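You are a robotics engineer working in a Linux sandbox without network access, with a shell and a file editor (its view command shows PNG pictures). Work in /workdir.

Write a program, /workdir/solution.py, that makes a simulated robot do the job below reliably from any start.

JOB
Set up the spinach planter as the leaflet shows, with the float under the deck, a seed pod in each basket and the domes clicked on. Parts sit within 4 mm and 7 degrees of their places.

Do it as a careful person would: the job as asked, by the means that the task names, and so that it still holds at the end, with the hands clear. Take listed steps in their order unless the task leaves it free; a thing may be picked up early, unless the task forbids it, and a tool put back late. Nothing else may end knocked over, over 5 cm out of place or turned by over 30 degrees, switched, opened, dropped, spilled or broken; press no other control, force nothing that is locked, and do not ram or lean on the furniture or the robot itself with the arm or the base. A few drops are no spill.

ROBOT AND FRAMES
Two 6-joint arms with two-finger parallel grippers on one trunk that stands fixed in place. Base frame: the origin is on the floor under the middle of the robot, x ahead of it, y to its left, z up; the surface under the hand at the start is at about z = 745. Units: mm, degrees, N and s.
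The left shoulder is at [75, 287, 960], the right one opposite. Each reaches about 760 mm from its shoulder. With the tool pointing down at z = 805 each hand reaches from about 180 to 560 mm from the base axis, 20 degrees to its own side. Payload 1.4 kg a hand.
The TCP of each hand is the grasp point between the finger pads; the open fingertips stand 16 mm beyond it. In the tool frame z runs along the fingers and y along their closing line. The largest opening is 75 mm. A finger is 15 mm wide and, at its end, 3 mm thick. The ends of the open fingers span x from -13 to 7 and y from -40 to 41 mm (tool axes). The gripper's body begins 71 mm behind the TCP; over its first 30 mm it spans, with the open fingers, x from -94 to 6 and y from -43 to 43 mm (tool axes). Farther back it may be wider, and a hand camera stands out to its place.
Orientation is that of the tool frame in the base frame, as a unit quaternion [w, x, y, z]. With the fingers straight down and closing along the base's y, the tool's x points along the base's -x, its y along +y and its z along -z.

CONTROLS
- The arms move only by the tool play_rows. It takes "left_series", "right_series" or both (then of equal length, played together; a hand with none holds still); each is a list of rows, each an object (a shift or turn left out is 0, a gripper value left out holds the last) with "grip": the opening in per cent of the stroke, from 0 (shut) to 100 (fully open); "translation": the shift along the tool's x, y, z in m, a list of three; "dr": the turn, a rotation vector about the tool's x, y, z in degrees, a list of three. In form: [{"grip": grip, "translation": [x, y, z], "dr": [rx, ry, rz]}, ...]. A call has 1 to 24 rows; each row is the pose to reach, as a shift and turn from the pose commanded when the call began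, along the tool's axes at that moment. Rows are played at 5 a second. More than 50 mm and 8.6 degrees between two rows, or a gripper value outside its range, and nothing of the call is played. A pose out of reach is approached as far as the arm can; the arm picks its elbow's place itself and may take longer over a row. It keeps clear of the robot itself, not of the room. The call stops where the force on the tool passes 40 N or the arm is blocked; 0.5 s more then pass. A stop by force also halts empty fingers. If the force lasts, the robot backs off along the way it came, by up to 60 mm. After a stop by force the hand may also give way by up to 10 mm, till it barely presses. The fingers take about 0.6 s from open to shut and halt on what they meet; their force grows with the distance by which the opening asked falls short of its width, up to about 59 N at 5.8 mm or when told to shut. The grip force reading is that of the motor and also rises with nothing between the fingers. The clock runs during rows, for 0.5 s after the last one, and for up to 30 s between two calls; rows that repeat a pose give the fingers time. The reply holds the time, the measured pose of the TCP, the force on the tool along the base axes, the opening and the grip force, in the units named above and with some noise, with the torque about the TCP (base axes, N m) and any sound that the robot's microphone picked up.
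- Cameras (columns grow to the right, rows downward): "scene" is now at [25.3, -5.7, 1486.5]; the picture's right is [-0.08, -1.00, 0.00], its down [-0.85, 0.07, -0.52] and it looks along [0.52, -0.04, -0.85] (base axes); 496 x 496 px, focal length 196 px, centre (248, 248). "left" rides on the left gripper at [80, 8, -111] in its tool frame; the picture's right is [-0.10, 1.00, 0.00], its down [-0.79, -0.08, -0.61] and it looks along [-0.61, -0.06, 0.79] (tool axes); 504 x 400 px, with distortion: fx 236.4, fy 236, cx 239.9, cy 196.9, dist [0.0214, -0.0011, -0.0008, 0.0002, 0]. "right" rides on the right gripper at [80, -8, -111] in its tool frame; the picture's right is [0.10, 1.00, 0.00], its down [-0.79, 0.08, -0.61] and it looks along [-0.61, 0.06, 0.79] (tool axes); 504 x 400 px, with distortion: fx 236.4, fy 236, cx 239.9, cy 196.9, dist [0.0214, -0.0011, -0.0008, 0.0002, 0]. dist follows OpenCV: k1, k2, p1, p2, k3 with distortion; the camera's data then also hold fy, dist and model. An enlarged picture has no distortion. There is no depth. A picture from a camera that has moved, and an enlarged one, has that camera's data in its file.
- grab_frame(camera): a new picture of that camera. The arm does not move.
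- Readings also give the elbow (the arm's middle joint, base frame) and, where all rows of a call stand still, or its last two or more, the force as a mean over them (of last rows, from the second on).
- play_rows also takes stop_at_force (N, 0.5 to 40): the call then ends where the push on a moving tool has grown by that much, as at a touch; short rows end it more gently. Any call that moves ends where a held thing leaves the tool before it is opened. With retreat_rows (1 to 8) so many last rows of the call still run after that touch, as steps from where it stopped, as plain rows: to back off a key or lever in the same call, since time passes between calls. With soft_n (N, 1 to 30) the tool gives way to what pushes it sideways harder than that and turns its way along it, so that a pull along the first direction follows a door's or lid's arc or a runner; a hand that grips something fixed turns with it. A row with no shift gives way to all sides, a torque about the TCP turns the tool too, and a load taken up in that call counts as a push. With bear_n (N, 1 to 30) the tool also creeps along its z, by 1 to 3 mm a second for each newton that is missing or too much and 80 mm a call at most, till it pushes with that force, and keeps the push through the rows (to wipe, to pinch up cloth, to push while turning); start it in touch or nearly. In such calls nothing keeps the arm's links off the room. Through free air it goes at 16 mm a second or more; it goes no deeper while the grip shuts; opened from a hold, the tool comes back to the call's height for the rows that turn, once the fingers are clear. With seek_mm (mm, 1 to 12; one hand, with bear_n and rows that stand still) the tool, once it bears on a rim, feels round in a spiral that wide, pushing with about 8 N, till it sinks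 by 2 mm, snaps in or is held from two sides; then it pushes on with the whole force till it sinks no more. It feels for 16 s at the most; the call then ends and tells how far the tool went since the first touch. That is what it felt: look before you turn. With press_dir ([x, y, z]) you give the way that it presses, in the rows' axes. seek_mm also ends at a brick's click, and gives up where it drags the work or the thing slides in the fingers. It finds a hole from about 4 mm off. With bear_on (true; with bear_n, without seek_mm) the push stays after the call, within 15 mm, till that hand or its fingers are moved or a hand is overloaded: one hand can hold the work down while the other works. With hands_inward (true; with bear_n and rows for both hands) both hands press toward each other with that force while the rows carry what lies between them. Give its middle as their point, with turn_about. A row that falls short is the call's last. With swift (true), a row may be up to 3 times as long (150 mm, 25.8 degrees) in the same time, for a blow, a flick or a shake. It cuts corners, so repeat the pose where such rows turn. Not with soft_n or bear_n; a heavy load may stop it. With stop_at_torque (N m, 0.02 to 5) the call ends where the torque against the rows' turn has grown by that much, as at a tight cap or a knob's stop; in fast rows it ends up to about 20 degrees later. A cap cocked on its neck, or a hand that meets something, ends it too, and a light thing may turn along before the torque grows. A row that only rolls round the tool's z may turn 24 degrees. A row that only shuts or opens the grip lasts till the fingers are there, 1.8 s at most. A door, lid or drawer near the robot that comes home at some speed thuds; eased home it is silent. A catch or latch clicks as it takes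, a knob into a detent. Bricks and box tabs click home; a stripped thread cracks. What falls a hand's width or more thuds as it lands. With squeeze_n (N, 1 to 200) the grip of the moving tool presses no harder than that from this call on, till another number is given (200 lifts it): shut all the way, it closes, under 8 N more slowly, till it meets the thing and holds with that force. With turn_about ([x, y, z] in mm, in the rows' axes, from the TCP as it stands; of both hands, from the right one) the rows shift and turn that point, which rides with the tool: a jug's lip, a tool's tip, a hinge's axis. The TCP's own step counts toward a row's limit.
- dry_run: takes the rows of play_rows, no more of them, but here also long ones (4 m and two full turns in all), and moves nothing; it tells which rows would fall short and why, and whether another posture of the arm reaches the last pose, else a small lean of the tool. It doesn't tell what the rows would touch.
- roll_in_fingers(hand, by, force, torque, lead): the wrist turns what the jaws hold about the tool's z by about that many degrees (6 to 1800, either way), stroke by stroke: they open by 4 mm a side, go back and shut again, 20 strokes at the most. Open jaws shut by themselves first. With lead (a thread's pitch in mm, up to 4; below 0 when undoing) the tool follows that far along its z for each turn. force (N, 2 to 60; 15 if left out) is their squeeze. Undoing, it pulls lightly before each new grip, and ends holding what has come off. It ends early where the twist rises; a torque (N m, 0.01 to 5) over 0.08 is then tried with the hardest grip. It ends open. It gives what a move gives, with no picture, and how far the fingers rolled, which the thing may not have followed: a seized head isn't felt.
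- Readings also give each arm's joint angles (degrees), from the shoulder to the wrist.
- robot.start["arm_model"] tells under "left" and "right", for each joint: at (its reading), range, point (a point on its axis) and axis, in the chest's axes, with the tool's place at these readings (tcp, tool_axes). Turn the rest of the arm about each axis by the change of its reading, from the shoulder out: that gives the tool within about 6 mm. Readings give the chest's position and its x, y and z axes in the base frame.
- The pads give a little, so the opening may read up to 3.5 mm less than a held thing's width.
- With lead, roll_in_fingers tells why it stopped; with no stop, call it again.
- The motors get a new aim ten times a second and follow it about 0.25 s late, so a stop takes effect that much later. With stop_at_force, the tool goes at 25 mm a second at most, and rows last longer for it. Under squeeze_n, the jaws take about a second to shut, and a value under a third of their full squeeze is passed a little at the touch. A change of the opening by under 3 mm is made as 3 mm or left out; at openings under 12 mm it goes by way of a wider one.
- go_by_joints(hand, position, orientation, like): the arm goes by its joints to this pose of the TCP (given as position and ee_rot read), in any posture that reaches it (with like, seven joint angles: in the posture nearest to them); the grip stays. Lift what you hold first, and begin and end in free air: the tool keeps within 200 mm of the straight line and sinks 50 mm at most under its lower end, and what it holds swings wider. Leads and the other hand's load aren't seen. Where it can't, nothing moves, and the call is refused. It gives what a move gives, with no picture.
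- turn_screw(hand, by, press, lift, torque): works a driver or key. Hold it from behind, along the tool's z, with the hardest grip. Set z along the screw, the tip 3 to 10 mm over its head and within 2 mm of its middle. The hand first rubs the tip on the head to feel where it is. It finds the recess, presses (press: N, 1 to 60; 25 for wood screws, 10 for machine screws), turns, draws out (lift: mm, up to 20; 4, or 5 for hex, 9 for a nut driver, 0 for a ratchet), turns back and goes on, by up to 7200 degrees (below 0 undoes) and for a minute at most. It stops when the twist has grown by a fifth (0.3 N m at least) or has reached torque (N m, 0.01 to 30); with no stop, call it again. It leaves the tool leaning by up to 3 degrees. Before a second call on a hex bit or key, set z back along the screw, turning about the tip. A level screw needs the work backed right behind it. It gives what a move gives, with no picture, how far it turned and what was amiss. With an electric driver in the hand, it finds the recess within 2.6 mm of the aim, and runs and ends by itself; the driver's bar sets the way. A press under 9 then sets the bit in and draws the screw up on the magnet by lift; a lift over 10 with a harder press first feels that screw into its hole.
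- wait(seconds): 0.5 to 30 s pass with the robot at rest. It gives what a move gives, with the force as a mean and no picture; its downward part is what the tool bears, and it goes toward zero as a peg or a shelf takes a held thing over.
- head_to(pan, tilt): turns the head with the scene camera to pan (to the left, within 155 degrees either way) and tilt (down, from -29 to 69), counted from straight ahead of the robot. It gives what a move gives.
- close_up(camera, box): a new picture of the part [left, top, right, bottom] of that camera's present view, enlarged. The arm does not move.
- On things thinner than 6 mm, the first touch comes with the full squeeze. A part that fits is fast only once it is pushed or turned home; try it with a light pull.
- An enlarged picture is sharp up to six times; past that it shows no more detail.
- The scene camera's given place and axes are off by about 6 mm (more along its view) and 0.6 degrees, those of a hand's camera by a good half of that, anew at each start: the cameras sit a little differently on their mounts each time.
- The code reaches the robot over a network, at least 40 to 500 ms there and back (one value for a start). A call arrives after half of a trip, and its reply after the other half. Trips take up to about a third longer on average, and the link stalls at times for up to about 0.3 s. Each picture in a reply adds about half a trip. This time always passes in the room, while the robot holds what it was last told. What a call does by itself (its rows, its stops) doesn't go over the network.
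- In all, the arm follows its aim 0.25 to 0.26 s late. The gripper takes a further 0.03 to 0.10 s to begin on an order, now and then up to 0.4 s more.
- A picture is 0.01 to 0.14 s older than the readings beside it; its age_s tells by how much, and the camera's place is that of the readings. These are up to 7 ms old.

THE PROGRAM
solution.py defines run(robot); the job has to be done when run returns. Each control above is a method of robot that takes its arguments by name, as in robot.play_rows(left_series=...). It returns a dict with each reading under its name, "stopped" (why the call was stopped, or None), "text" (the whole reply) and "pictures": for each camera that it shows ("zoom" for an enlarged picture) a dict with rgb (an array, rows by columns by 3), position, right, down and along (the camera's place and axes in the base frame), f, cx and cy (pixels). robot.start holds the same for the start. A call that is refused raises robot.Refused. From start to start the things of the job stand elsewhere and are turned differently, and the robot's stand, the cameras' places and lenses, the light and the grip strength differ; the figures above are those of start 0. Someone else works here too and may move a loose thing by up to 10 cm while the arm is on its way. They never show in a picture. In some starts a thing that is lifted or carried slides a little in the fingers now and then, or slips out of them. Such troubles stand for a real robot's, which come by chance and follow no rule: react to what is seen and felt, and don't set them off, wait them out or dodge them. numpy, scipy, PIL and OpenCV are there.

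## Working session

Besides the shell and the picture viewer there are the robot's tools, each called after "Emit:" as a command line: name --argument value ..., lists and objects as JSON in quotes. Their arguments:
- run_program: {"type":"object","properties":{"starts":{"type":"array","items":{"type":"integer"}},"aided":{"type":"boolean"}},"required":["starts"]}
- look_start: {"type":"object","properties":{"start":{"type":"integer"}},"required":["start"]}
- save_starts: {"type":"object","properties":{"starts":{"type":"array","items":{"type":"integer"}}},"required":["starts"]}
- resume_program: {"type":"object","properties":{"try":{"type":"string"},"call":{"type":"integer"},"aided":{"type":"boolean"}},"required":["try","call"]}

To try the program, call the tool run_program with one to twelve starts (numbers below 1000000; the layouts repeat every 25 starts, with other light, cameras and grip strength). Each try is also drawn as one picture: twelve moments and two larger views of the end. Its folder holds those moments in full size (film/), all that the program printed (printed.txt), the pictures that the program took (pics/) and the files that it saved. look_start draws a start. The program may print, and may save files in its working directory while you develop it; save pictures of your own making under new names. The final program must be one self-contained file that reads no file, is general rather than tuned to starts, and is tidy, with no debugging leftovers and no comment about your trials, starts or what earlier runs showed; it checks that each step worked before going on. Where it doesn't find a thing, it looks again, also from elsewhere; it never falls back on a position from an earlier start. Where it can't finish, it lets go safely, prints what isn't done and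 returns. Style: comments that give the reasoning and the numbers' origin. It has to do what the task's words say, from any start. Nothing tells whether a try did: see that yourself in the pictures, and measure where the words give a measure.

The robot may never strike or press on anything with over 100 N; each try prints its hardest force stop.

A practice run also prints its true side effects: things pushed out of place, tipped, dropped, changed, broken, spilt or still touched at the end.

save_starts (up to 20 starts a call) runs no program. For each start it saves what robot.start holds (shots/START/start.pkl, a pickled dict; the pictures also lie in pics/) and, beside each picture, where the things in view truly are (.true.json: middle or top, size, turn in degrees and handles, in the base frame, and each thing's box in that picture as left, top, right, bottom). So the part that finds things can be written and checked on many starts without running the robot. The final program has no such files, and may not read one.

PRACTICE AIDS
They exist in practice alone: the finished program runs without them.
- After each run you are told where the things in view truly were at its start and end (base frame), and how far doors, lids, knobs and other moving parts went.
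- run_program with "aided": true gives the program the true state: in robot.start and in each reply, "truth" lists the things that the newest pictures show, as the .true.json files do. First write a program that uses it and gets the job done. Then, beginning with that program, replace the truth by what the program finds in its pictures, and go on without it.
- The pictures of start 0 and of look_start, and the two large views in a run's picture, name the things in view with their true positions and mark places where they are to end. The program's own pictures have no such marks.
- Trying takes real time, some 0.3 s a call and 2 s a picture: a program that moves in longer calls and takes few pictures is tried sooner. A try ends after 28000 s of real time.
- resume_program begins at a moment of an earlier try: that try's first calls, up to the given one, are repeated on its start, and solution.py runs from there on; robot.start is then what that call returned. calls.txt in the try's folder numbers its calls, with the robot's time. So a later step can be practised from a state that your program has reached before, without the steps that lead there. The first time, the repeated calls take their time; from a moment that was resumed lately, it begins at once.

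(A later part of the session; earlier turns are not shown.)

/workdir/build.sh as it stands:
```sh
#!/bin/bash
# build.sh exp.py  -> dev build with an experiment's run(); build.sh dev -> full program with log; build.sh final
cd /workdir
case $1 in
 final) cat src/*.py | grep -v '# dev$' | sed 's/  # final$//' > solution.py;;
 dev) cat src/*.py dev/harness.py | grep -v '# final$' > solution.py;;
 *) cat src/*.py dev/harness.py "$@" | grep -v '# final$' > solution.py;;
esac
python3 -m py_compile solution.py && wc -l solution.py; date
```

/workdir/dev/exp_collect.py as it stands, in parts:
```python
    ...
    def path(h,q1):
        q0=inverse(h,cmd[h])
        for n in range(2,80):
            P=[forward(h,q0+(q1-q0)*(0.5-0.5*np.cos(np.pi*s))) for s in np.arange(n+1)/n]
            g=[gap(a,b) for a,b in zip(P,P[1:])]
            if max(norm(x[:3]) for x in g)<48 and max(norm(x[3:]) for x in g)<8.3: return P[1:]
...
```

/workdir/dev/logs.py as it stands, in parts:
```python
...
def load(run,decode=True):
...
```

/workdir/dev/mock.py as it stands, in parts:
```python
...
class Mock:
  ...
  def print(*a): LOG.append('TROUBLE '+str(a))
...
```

View /workdir/runs/037_start21/film.png

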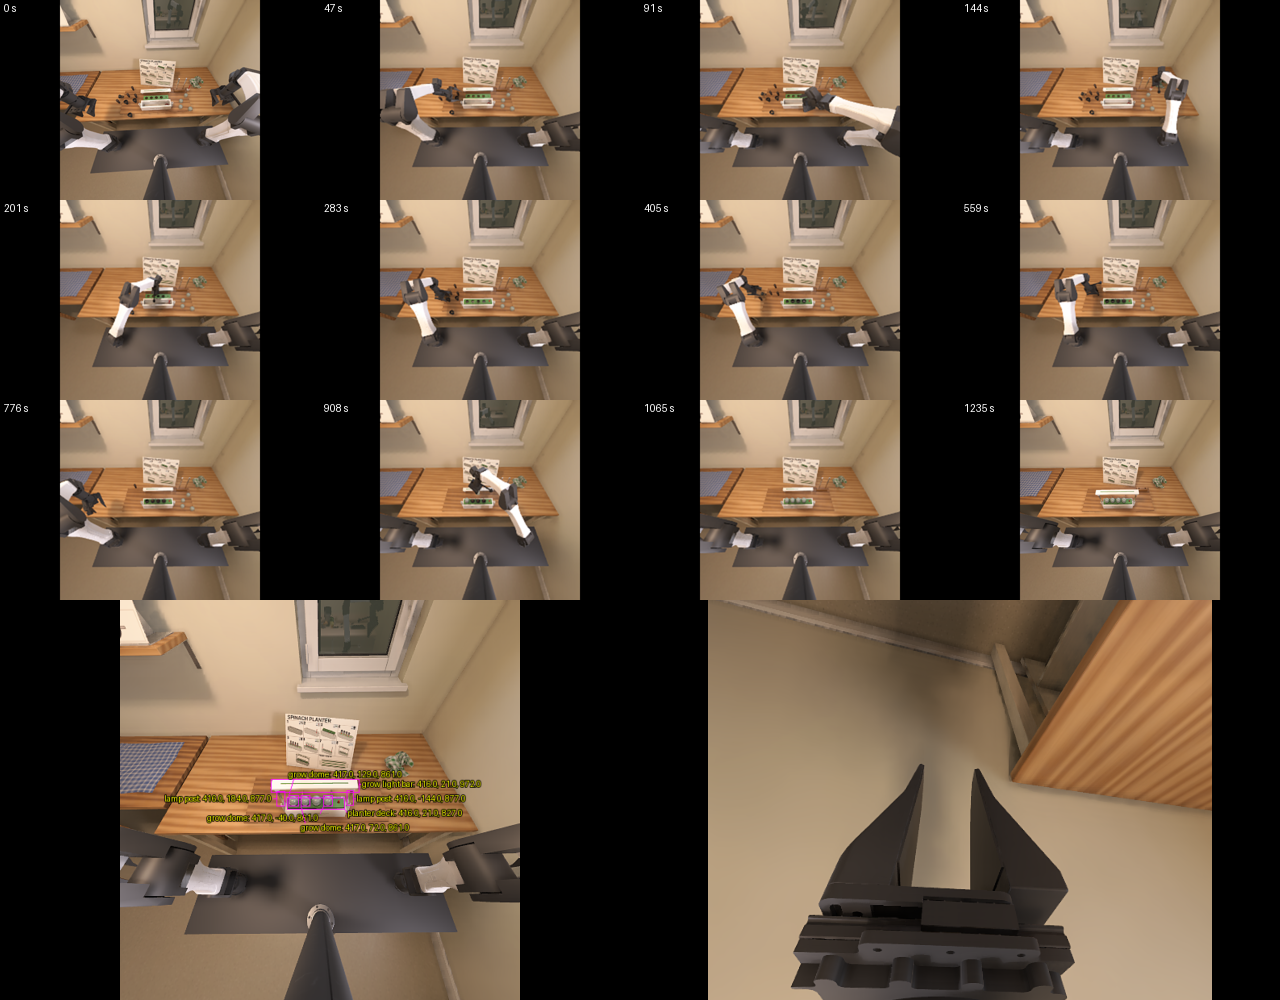

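```bash
cd /workdir; ls runs/037_start21 runs/037_start21/film; ls runs/037_start21/pics | wc -l; ls runs/037_start21/pics | tail -5; grep -ciE "snap|click" runs/037_start*/calls.txt; head -5 runs/037_start21/calls.txt
```

```text
runs/037_start21:
calls.txt
film
film.png
pics
printed.txt
solution.py

runs/037_start21/film:
00_0s.png
01_47s.png
02_91s.png
03_144s.png
04_201s.png
05_283s.png
06_405s.png
07_559s.png
08_776s.png
09_908s.png
10_1065s.png
11_1235s.png
592
767_zoom.png
769_zoom.json
769_zoom.png
775_zoom.json
775_zoom.png
runs/037_start111/calls.txt:0
runs/037_start112/calls.txt:0
runs/037_start113/calls.txt:0
runs/037_start114/calls.txt:0
runs/037_start115/calls.txt:0
runs/037_start116/calls.txt:0
runs/037_start19/calls.txt:0
runs/037_start20/calls.txt:0
runs/037_start21/calls.txt:0
runs/037_start22/calls.txt:0
runs/037_start23/calls.txt:0
runs/037_start24/calls.txt:0
1 4.0 s play_rows
2 8.6 s play_rows
3 9.8 s head_to
4 11.0 s wait
5 11.2 s grab_frame
```

```bash
cd /workdir && cat > dev/ends.py <<'E'
import sys,glob,cv2,numpy as np
tiles=[]
for d in sorted(glob.glob(f'/workdir/runs/{sys.argv[1]}_start*'),key=lambda s:int(s.split('start')[1])):
    f=sorted(glob.glob(d+'/pics/*_zoom.png'),key=lambda s:int(s.split('/')[-1].split('_')[0]))[-1]
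    im=cv2.imread(f); im=cv2.resize(im,(500,500),interpolation=cv2.INTER_AREA)[70:430].copy()
    cv2.putText(im,d.split('_')[-1],(5,20),0,0.7,(255,0,0),2); tiles.append(im)
while len(tiles)%3: tiles.append(0*tiles[0])
cv2.imwrite('/tmp/ends.png',np.vstack([np.hstack(tiles[i:i+3]) for i in range(0,len(tiles),3)]))
E
python3 dev/ends.py 037
```

```text
(no output)
```

View /tmp/ends.png

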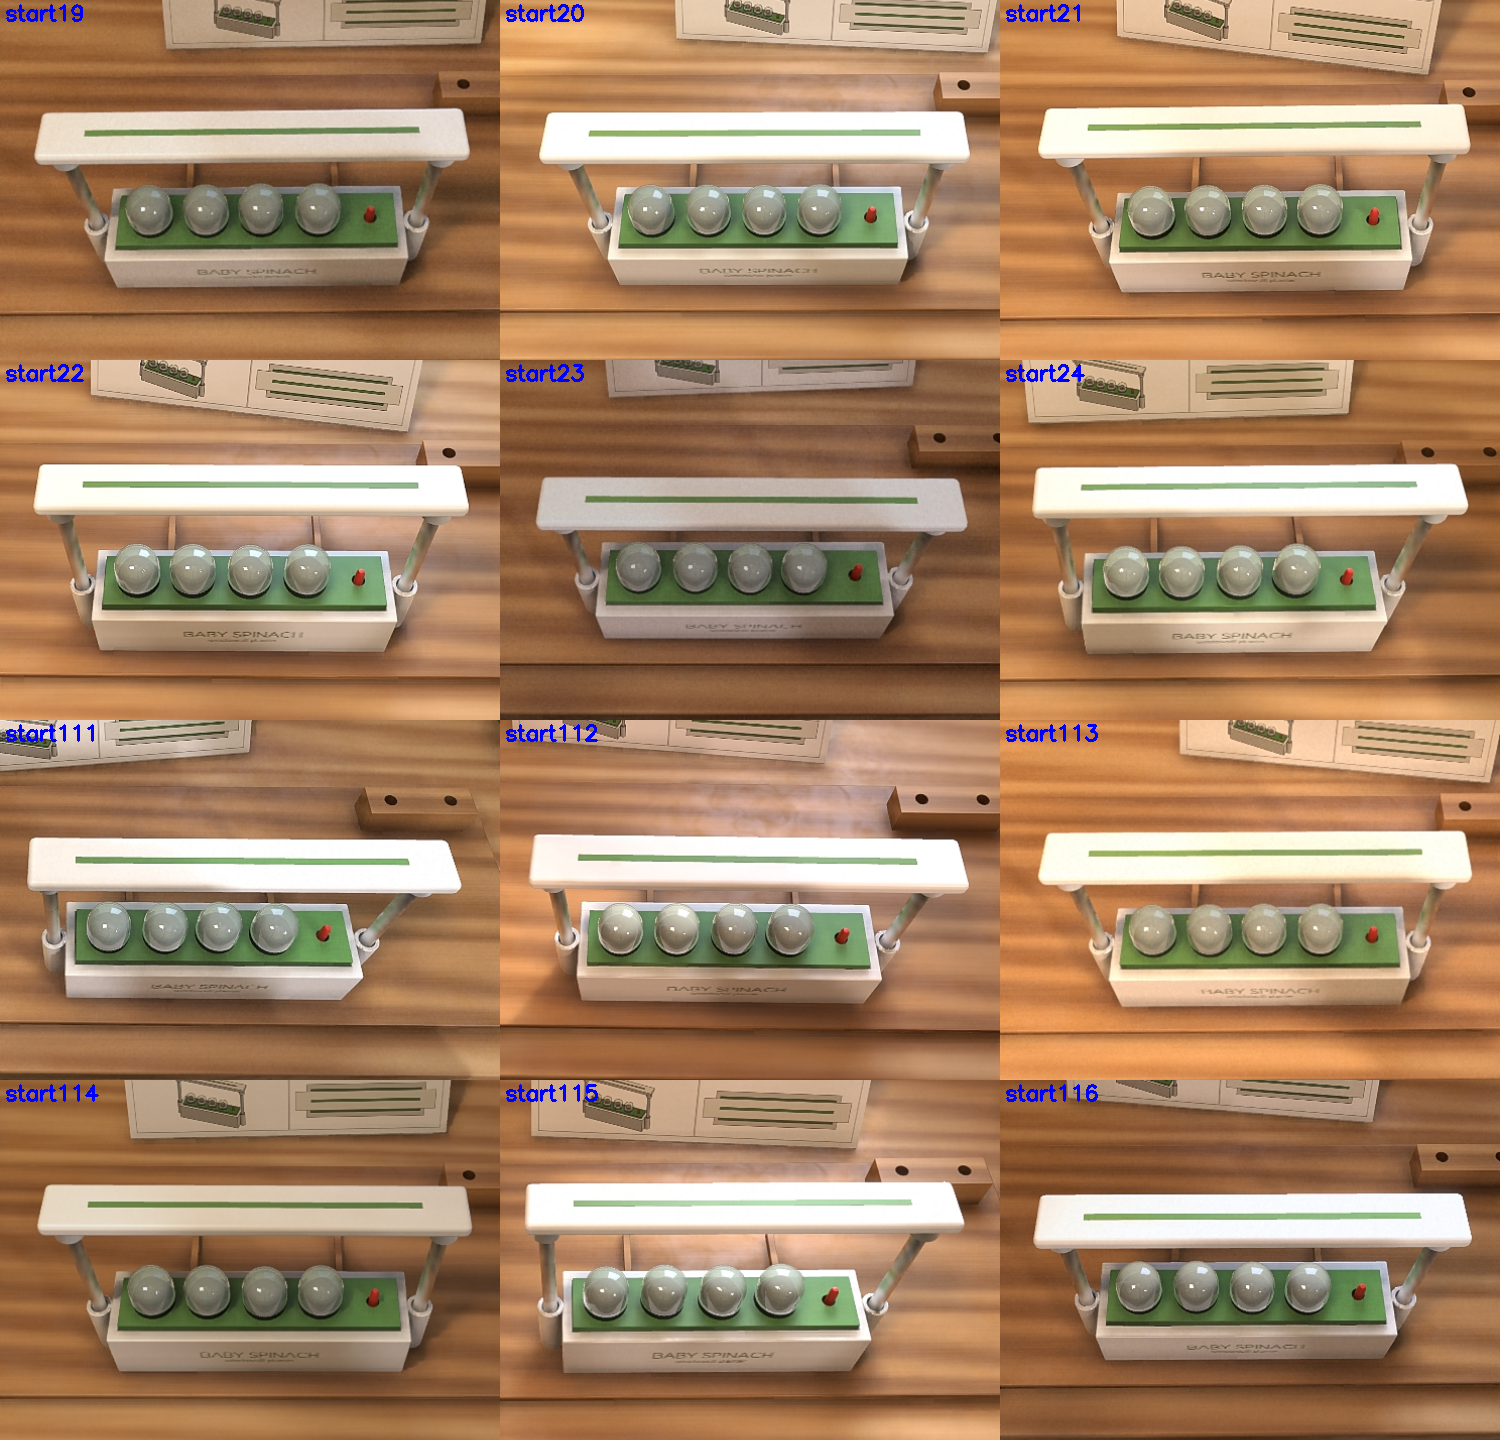

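```bash
cd /workdir && awk '$2>380 && $2<800 && ($4=="close_up"||$4=="grab_frame"||$4=="go_by_joints")' runs/037_start21/calls.txt | tr '\n' ';' | cut -c1-3000; echo; python3 - <<'E'
import json,glob
for f in sorted(glob.glob('/workdir/runs/037_start21/pics/*.json')):
    n=int(f.split('/')[-1].split('_')[0])
    if 330<n<560:
        j=json.load(open(f)); 
        if j['position'][2]<1400: print(f.split('/')[-1],[round(v) for v in j['position']],round(j['f']))
E
```

```text
210 380.6 s grab_frame;211 380.9 s close_up;217 393.4 s close_up;218 393.7 s close_up;219 394.1 s close_up;220 394.4 s close_up;221 394.7 s close_up;223 401.8 s close_up;225 405.2 s close_up;233 419.4 s close_up;234 419.8 s close_up;239 425.3 s close_up;246 440.8 s close_up;247 441.2 s close_up;248 441.5 s close_up;249 441.8 s close_up;250 442.1 s close_up;252 450.6 s close_up;254 454.2 s close_up;260 467.0 s close_up;261 467.3 s close_up;264 472.2 s grab_frame;266 473.4 s close_up;273 487.8 s close_up;274 488.1 s close_up;275 488.4 s close_up;276 488.8 s close_up;277 489.1 s close_up;280 502.8 s close_up;282 506.6 s close_up;288 518.3 s close_up;289 518.7 s close_up;292 522.7 s grab_frame;295 524.9 s close_up;302 542.8 s close_up;303 543.1 s close_up;304 543.5 s close_up;305 543.8 s close_up;306 544.1 s close_up;308 553.1 s close_up;310 557.1 s close_up;316 567.4 s close_up;317 567.7 s close_up;320 572.0 s grab_frame;321 572.4 s close_up;327 584.8 s close_up;328 585.1 s close_up;329 585.5 s close_up;330 585.8 s close_up;331 586.1 s close_up;333 594.4 s close_up;335 597.7 s go_by_joints;337 602.5 s close_up;338 602.8 s close_up;339 603.1 s close_up;340 603.5 s close_up;343 614.2 s close_up;345 617.5 s go_by_joints;348 626.3 s close_up;349 626.7 s close_up;350 627.0 s close_up;351 627.3 s close_up;353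 635.9 s close_up;355 639.2 s go_by_joints;357 644.0 s close_up;358 644.3 s close_up;359 644.6 s close_up;360 645.0 s close_up;362 649.5 s grab_frame;364 652.5 s grab_frame;366 660.8 s close_up;368 664.0 s go_by_joints;370 669.0 s close_up;371 669.3 s close_up;372 669.6 s close_up;373 670.0 s close_up;375 674.5 s grab_frame;377 677.5 s grab_frame;379 685.7 s close_up;381 689.0 s go_by_joints;383 694.0 s close_up;384 694.3 s close_up;385 694.6 s close_up;386 695.0 s close_up;388 699.4 s grab_frame;390 702.5 s grab_frame;392 710.4 s close_up;394 713.7 s go_by_joints;396 718.6 s close_up;397 719.0 s close_up;398 719.3 s close_up;399 719.6 s close_up;401 724.0 s grab_frame;403 727.0 s grab_frame;405 734.5 s close_up;407 737.8 s go_by_joints;410 746.8 s close_up;411 747.2 s close_up;412 747.5 s close_up;413 747.8 s close_up;415 752.1 s grab_frame;417 755.1 s grab_frame;419 762.6 s close_up;421 765.9 s go_by_joints;423 770.8 s close_up;424 771.2 s close_up;425 771.5 s close_up;426 771.8 s close_up;428 776.1 s grab_frame;430 779.1 s grab_frame;432 784.3 s close_up;434 788.5 s close_up;

331_left.json [480, 51, 1031] 236
348_zoom.json [559, 204, 1014] 597
350_zoom.json [562, 198, 976] 957
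357_zoom.json [462, 21, 1060] 843
361_left.json [401, 20, 1046] 236
375_zoom.json [504, 361, 889] 640
385_zoom.json [542, 454, 818] 588
396_zoom.json [501, 360, 890] 657
405_left.json [217, 421, 1057] 236
407_left.json [354, 439, 1056] 236
410_zoom.json [530, 370, 829] 641
419_left.json [216, 420, 1057] 236
421_left.json [354, 438, 1057] 236
423_zoom.json [531, 371, 830] 641
433_left.json [216, 420, 1058] 236
435_left.json [356, 439, 1058] 236
437_zoom.json [530, 370, 830] 642
446_left.json [215, 421, 1056] 236
448_left.json [355, 439, 1056] 236
450_zoom.json [540, 454, 819] 592
461_left.json [217, 421, 1057] 236
463_left.json [353, 438, 1056] 236
465_zoom.json [531, 369, 829] 641
475_left.json [217, 421, 1057] 236
477_left.json [354, 438, 1057] 236
479_zoom.json [512, 221, 891] 640
481_zoom.json [532, 238, 871] 673
487_zoom.json [315, 40, 967] 614
491_left.json [324, 50, 941] 236
507_zoom.json [250, -449, 898] 584
509_zoom.json [263, -434, 867] 795
516_zoom.json [355, 10, 966] 737
520_right.json [328, 32, 946] 236
534_left.json [334, 90, 1019] 236
550_zoom.json [444, -427, 926] 524
552_zoom.json [453, -417, 890] 776
558_zoom.json [422, -81, 995] 720
```

```bash
cd /workdir/runs/037_start21/pics && ls | grep png | sed -n '/^36[0-9]/,/^40[0-9]/p' | tr '\n' ' '; python3 - <<'E'
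import cv2,numpy as np
names=['369_zoom','371_zoom','375_zoom','385_zoom','396_zoom','407_left','410_zoom','450_zoom','479_zoom']
import os
t=[]
for n in names:
    if os.path.exists(n+'.png'):
        im=cv2.resize(cv2.imread(n+'.png'),(500,400)); cv2.putText(im,n,(5,20),0,0.7,(255,0,0),2); t.append(im)
while len(t)%3: t.append(0*t[0])
cv2.imwrite('/tmp/a.png',np.vstack([np.hstack(t[i:i+3]) for i in range(0,len(t),3)]))
E
```

```text
361_left.png 362_zoom.png 368_zoom.png 369_zoom.png 370_zoom.png 371_zoom.png 372_zoom.png 375_zoom.png 379_zoom.png 380_zoom.png 381_zoom.png 382_zoom.png 385_zoom.png 391_zoom.png 392_zoom.png 393_zoom.png 394_zoom.png 396_zoom.png 400_zoom.png 
```

View /tmp/a.png

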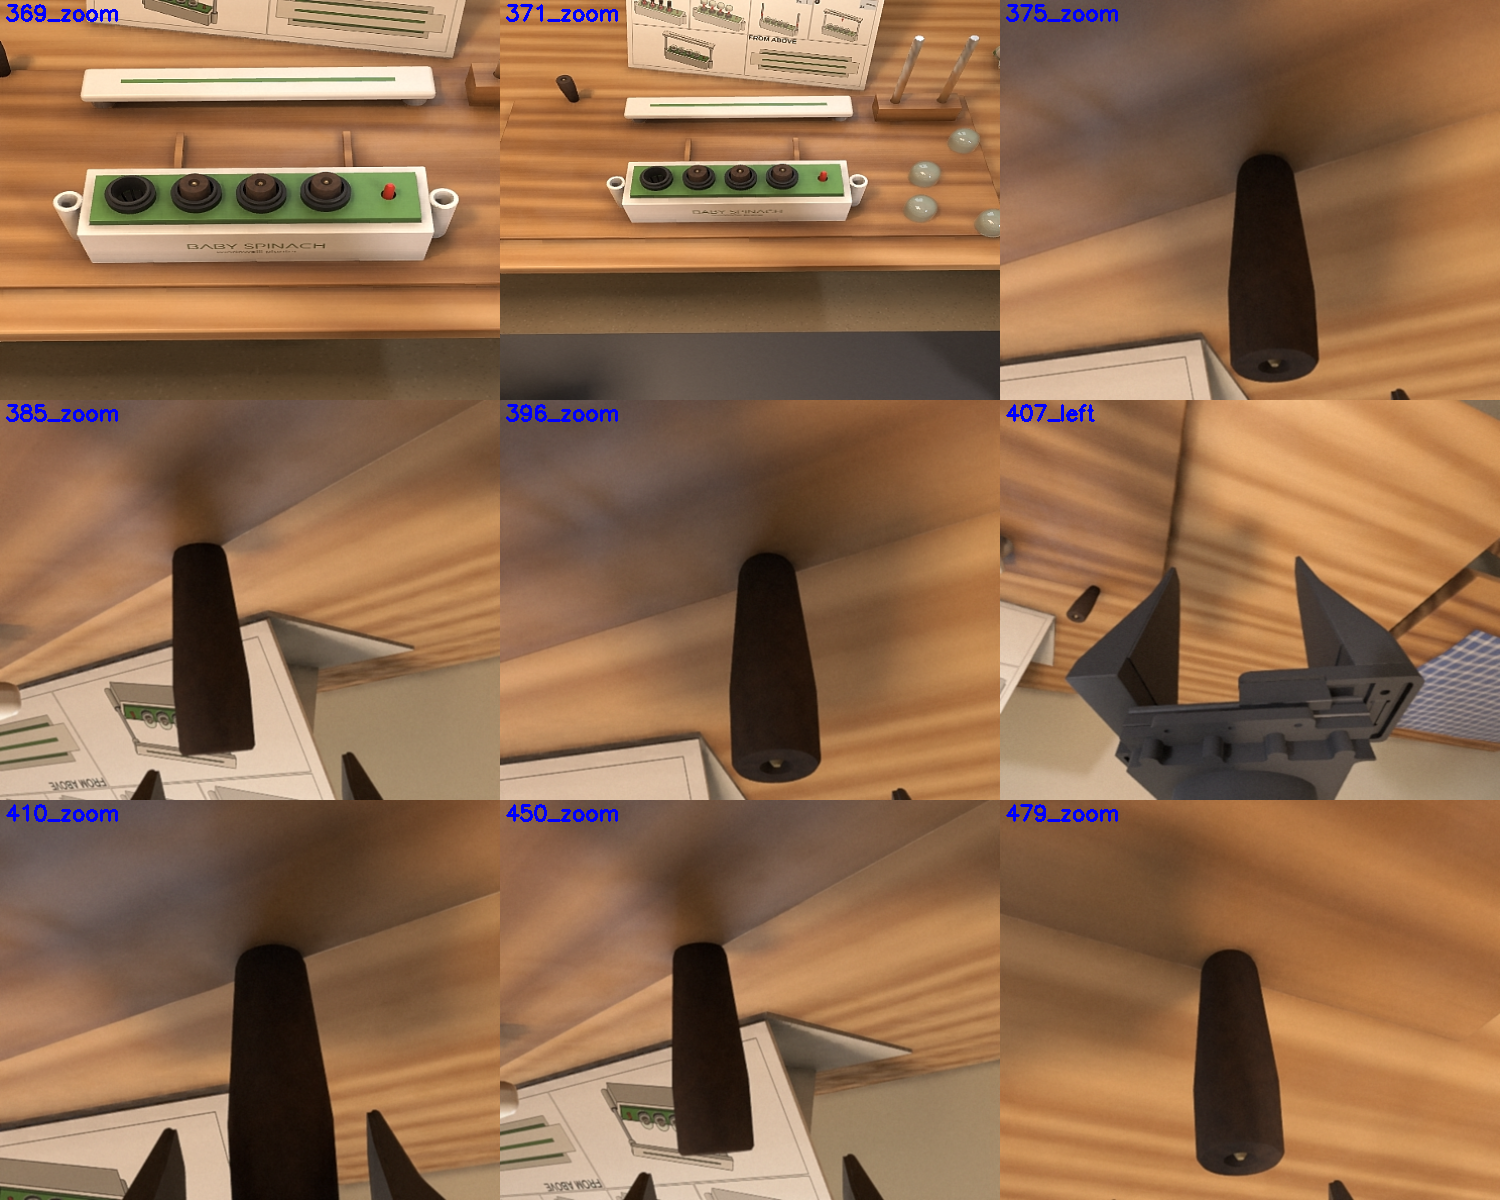

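```bash
cd /workdir && ./build.sh dev && cat dev/kept.py dev/state.py dev/seg.sh dev/ev.sh
```

```text
2677 solution.py
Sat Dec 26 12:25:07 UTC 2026
exec(open('/workdir/dev/base.py').read())
SHAPES={s.name:s for s in (TANK,DECK,BAR,HOLDER,BASKET,POD,DOME,FLOAT,POST)}
NAMES={'net basket':'basket','spinach seed pod':'pod','grow dome':'dome','water float':'float','lamp post':'post','planter deck':'deck','grow light bar':'light bar'}
def kept(run,tags=None,shapes=None):
    L=load(run,False); K=[]
    with open(find(run).replace('log.pkl','keep.pkl'),'rb') as f:
        while True:
            try: k=pickle.load(f)
            except Exception: break
            if (tags and k['tag'] not in tags) or (shapes and k['shape'] not in shapes): continue
            n=k['n']
            while not L[n][2].get('pictures'): n-=1
            p=dict(list(L[n][2]['pictures'].values())[0]); p['rgb']=cv2.imdecode(p['rgb'],1)
            v=k['v']=View(p); v.pose=k['pose']; v.blockers=[Solid(*b) for b in k['blockers']]; k['shape']=SHAPES[k['shape']]; k['truth']=L[n][2].get('truth'); k['run']=run
            if k['tool'] is not None: v.fingers=[s.at(k['tool']) for s in hand_solids(k['opening'])]
            K.append(k)
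    return K
def true_centre(k,T=None):
    sh=k['shape']; T=k['T'] if T is None else T
    c=apply(T,(0,0,{TANK:35,DECK:8,BAR:19}.get(sh) or sh.height/2)); ts=[t for t in k['truth'] or [] if NAMES.get(t['name'])==sh.name]
    if not ts: return c*np.nan,np.nan
    t=min(ts,key=lambda t:norm(apply(k['M'],t['centre'])-c)); return c-apply(k['M'],t['centre']),t['tilt']
def tile(k,T=None,size=300,mm=110,mark=True):
    v=k['v']; T=k['T'] if T is None else T; c=apply(T,k['shape'].middle); s=size/(mm*v.scale(c))
    im=draw(v,[(k['shape'],T)] if mark else [],s); at=(v.project(c)+.5)*s
    im=cv2.getRectSubPix(im,(size,size),tuple(float(round(x)) for x in np.clip(at,0,v.size*s))); cv2.putText(im,'%s %d'%(k['tag'],k['n']),(2,12),0,0.45,(255,255,0)); return im
exec(open('/workdir/dev/kept.py').read())
def note(*a): pass
def keep(*a): pass
def off_truth(*a): return ''
def restore(run,k):
    st=pickle.load(open('/workdir/runs/%s/state%02d.pkl'%(run,k),'rb')); S=SHAPES
    class R: start=pickle.load(open('/workdir/shots/2/start.pkl','rb'))
    job=Job(R); sc=job.scene=Scene.__new__(Scene); sc.left=[]
    sc.tank = st['tank']; sc.loose = [Thing(S[n], T) for n, T in st['loose']]; sc.fitted = [Thing(S[n], T) for n, T in st['fitted']]
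    sc.holder = Thing(HOLDER, st['holder']); sc.clutter = [Solid(p) for p in st['clutter']]
    sc.wanted = [S[n] for n in st['wanted']]; sc.last_seen = {S[n]: T for n, T in st['last_seen'].items()}
    sc.board = Board.__new__(Board); sc.board.pose = st['board']
    sc.board.solids = [box((0, 2000), (-2000, 2000), (0, BENCH_Z)), box(*zip(-BOARD_HALF, BOARD_HALF), (-20, 0)).at(sc.board.pose)]
    for h, a in job.arms.items(): a.__dict__.update(st['arms'][h])
    return job,list(zip(range(k+1),job.seats()))[-1][1]
#!/bin/bash
# seg.sh RUN FROM TO [exclude] [width]
f=/workdir/runs/$1/out.txt
awk -F'[][]' -v a=$2 -v b=$3 '$2>=a && $2<=b' $f | grep -v -E "settle|fingers|hole|trace|route${4:+|$4}" | sed -e 's/  */ /g' -e 's/\[ /[/g' -e 's/-0\. /0 /g' -e 's/\. / /g' -e 's/\.\]/]/g' -e 's/ slid .*\] \([a-z ]*@\)/ \1/' | cut -c1-${5:-150}
#!/bin/bash
# ev.sh RUN [pattern] [width]: events of a run, repeats folded
f=/workdir/runs/$1/out.txt
grep -E "${2:-PRINT|HEARD|MOVED|TAKEN|=====}" $f | grep -E '^\[' | sed -e 's/; trying again//' -e 's/ cpu [0-9]*//' -e 's/===== /#/' -e 's/  */ /g' -e 's/\[ /[/g' -e 's/PRINT //' -e 's/HEARD //' -e 's/the \([a-z ]*\) ended \(.*\) mm above and \(.*\) mm beside its place/\1 +\2\/\3/' -e 's/no place for the hands to pass the/nopass/' -e 's/ in the fingers//' -e 's/TAKEN as slid .*ERR/slid/' -e 's/snap None/snap/' -e 's/Not done.*//' | cut -c1-${3:-90} | awk '{k=$0; sub(/^\[[0-9]+\] /,"",k); if(k!=p) printf "%s | ", $0; p=k} END{print ""}' | sed -e 's/\(\[[0-9]*\] #[0-9]* [a-z]* | \)\+\(\[[0-9]*\] #\)/\2/g'
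```

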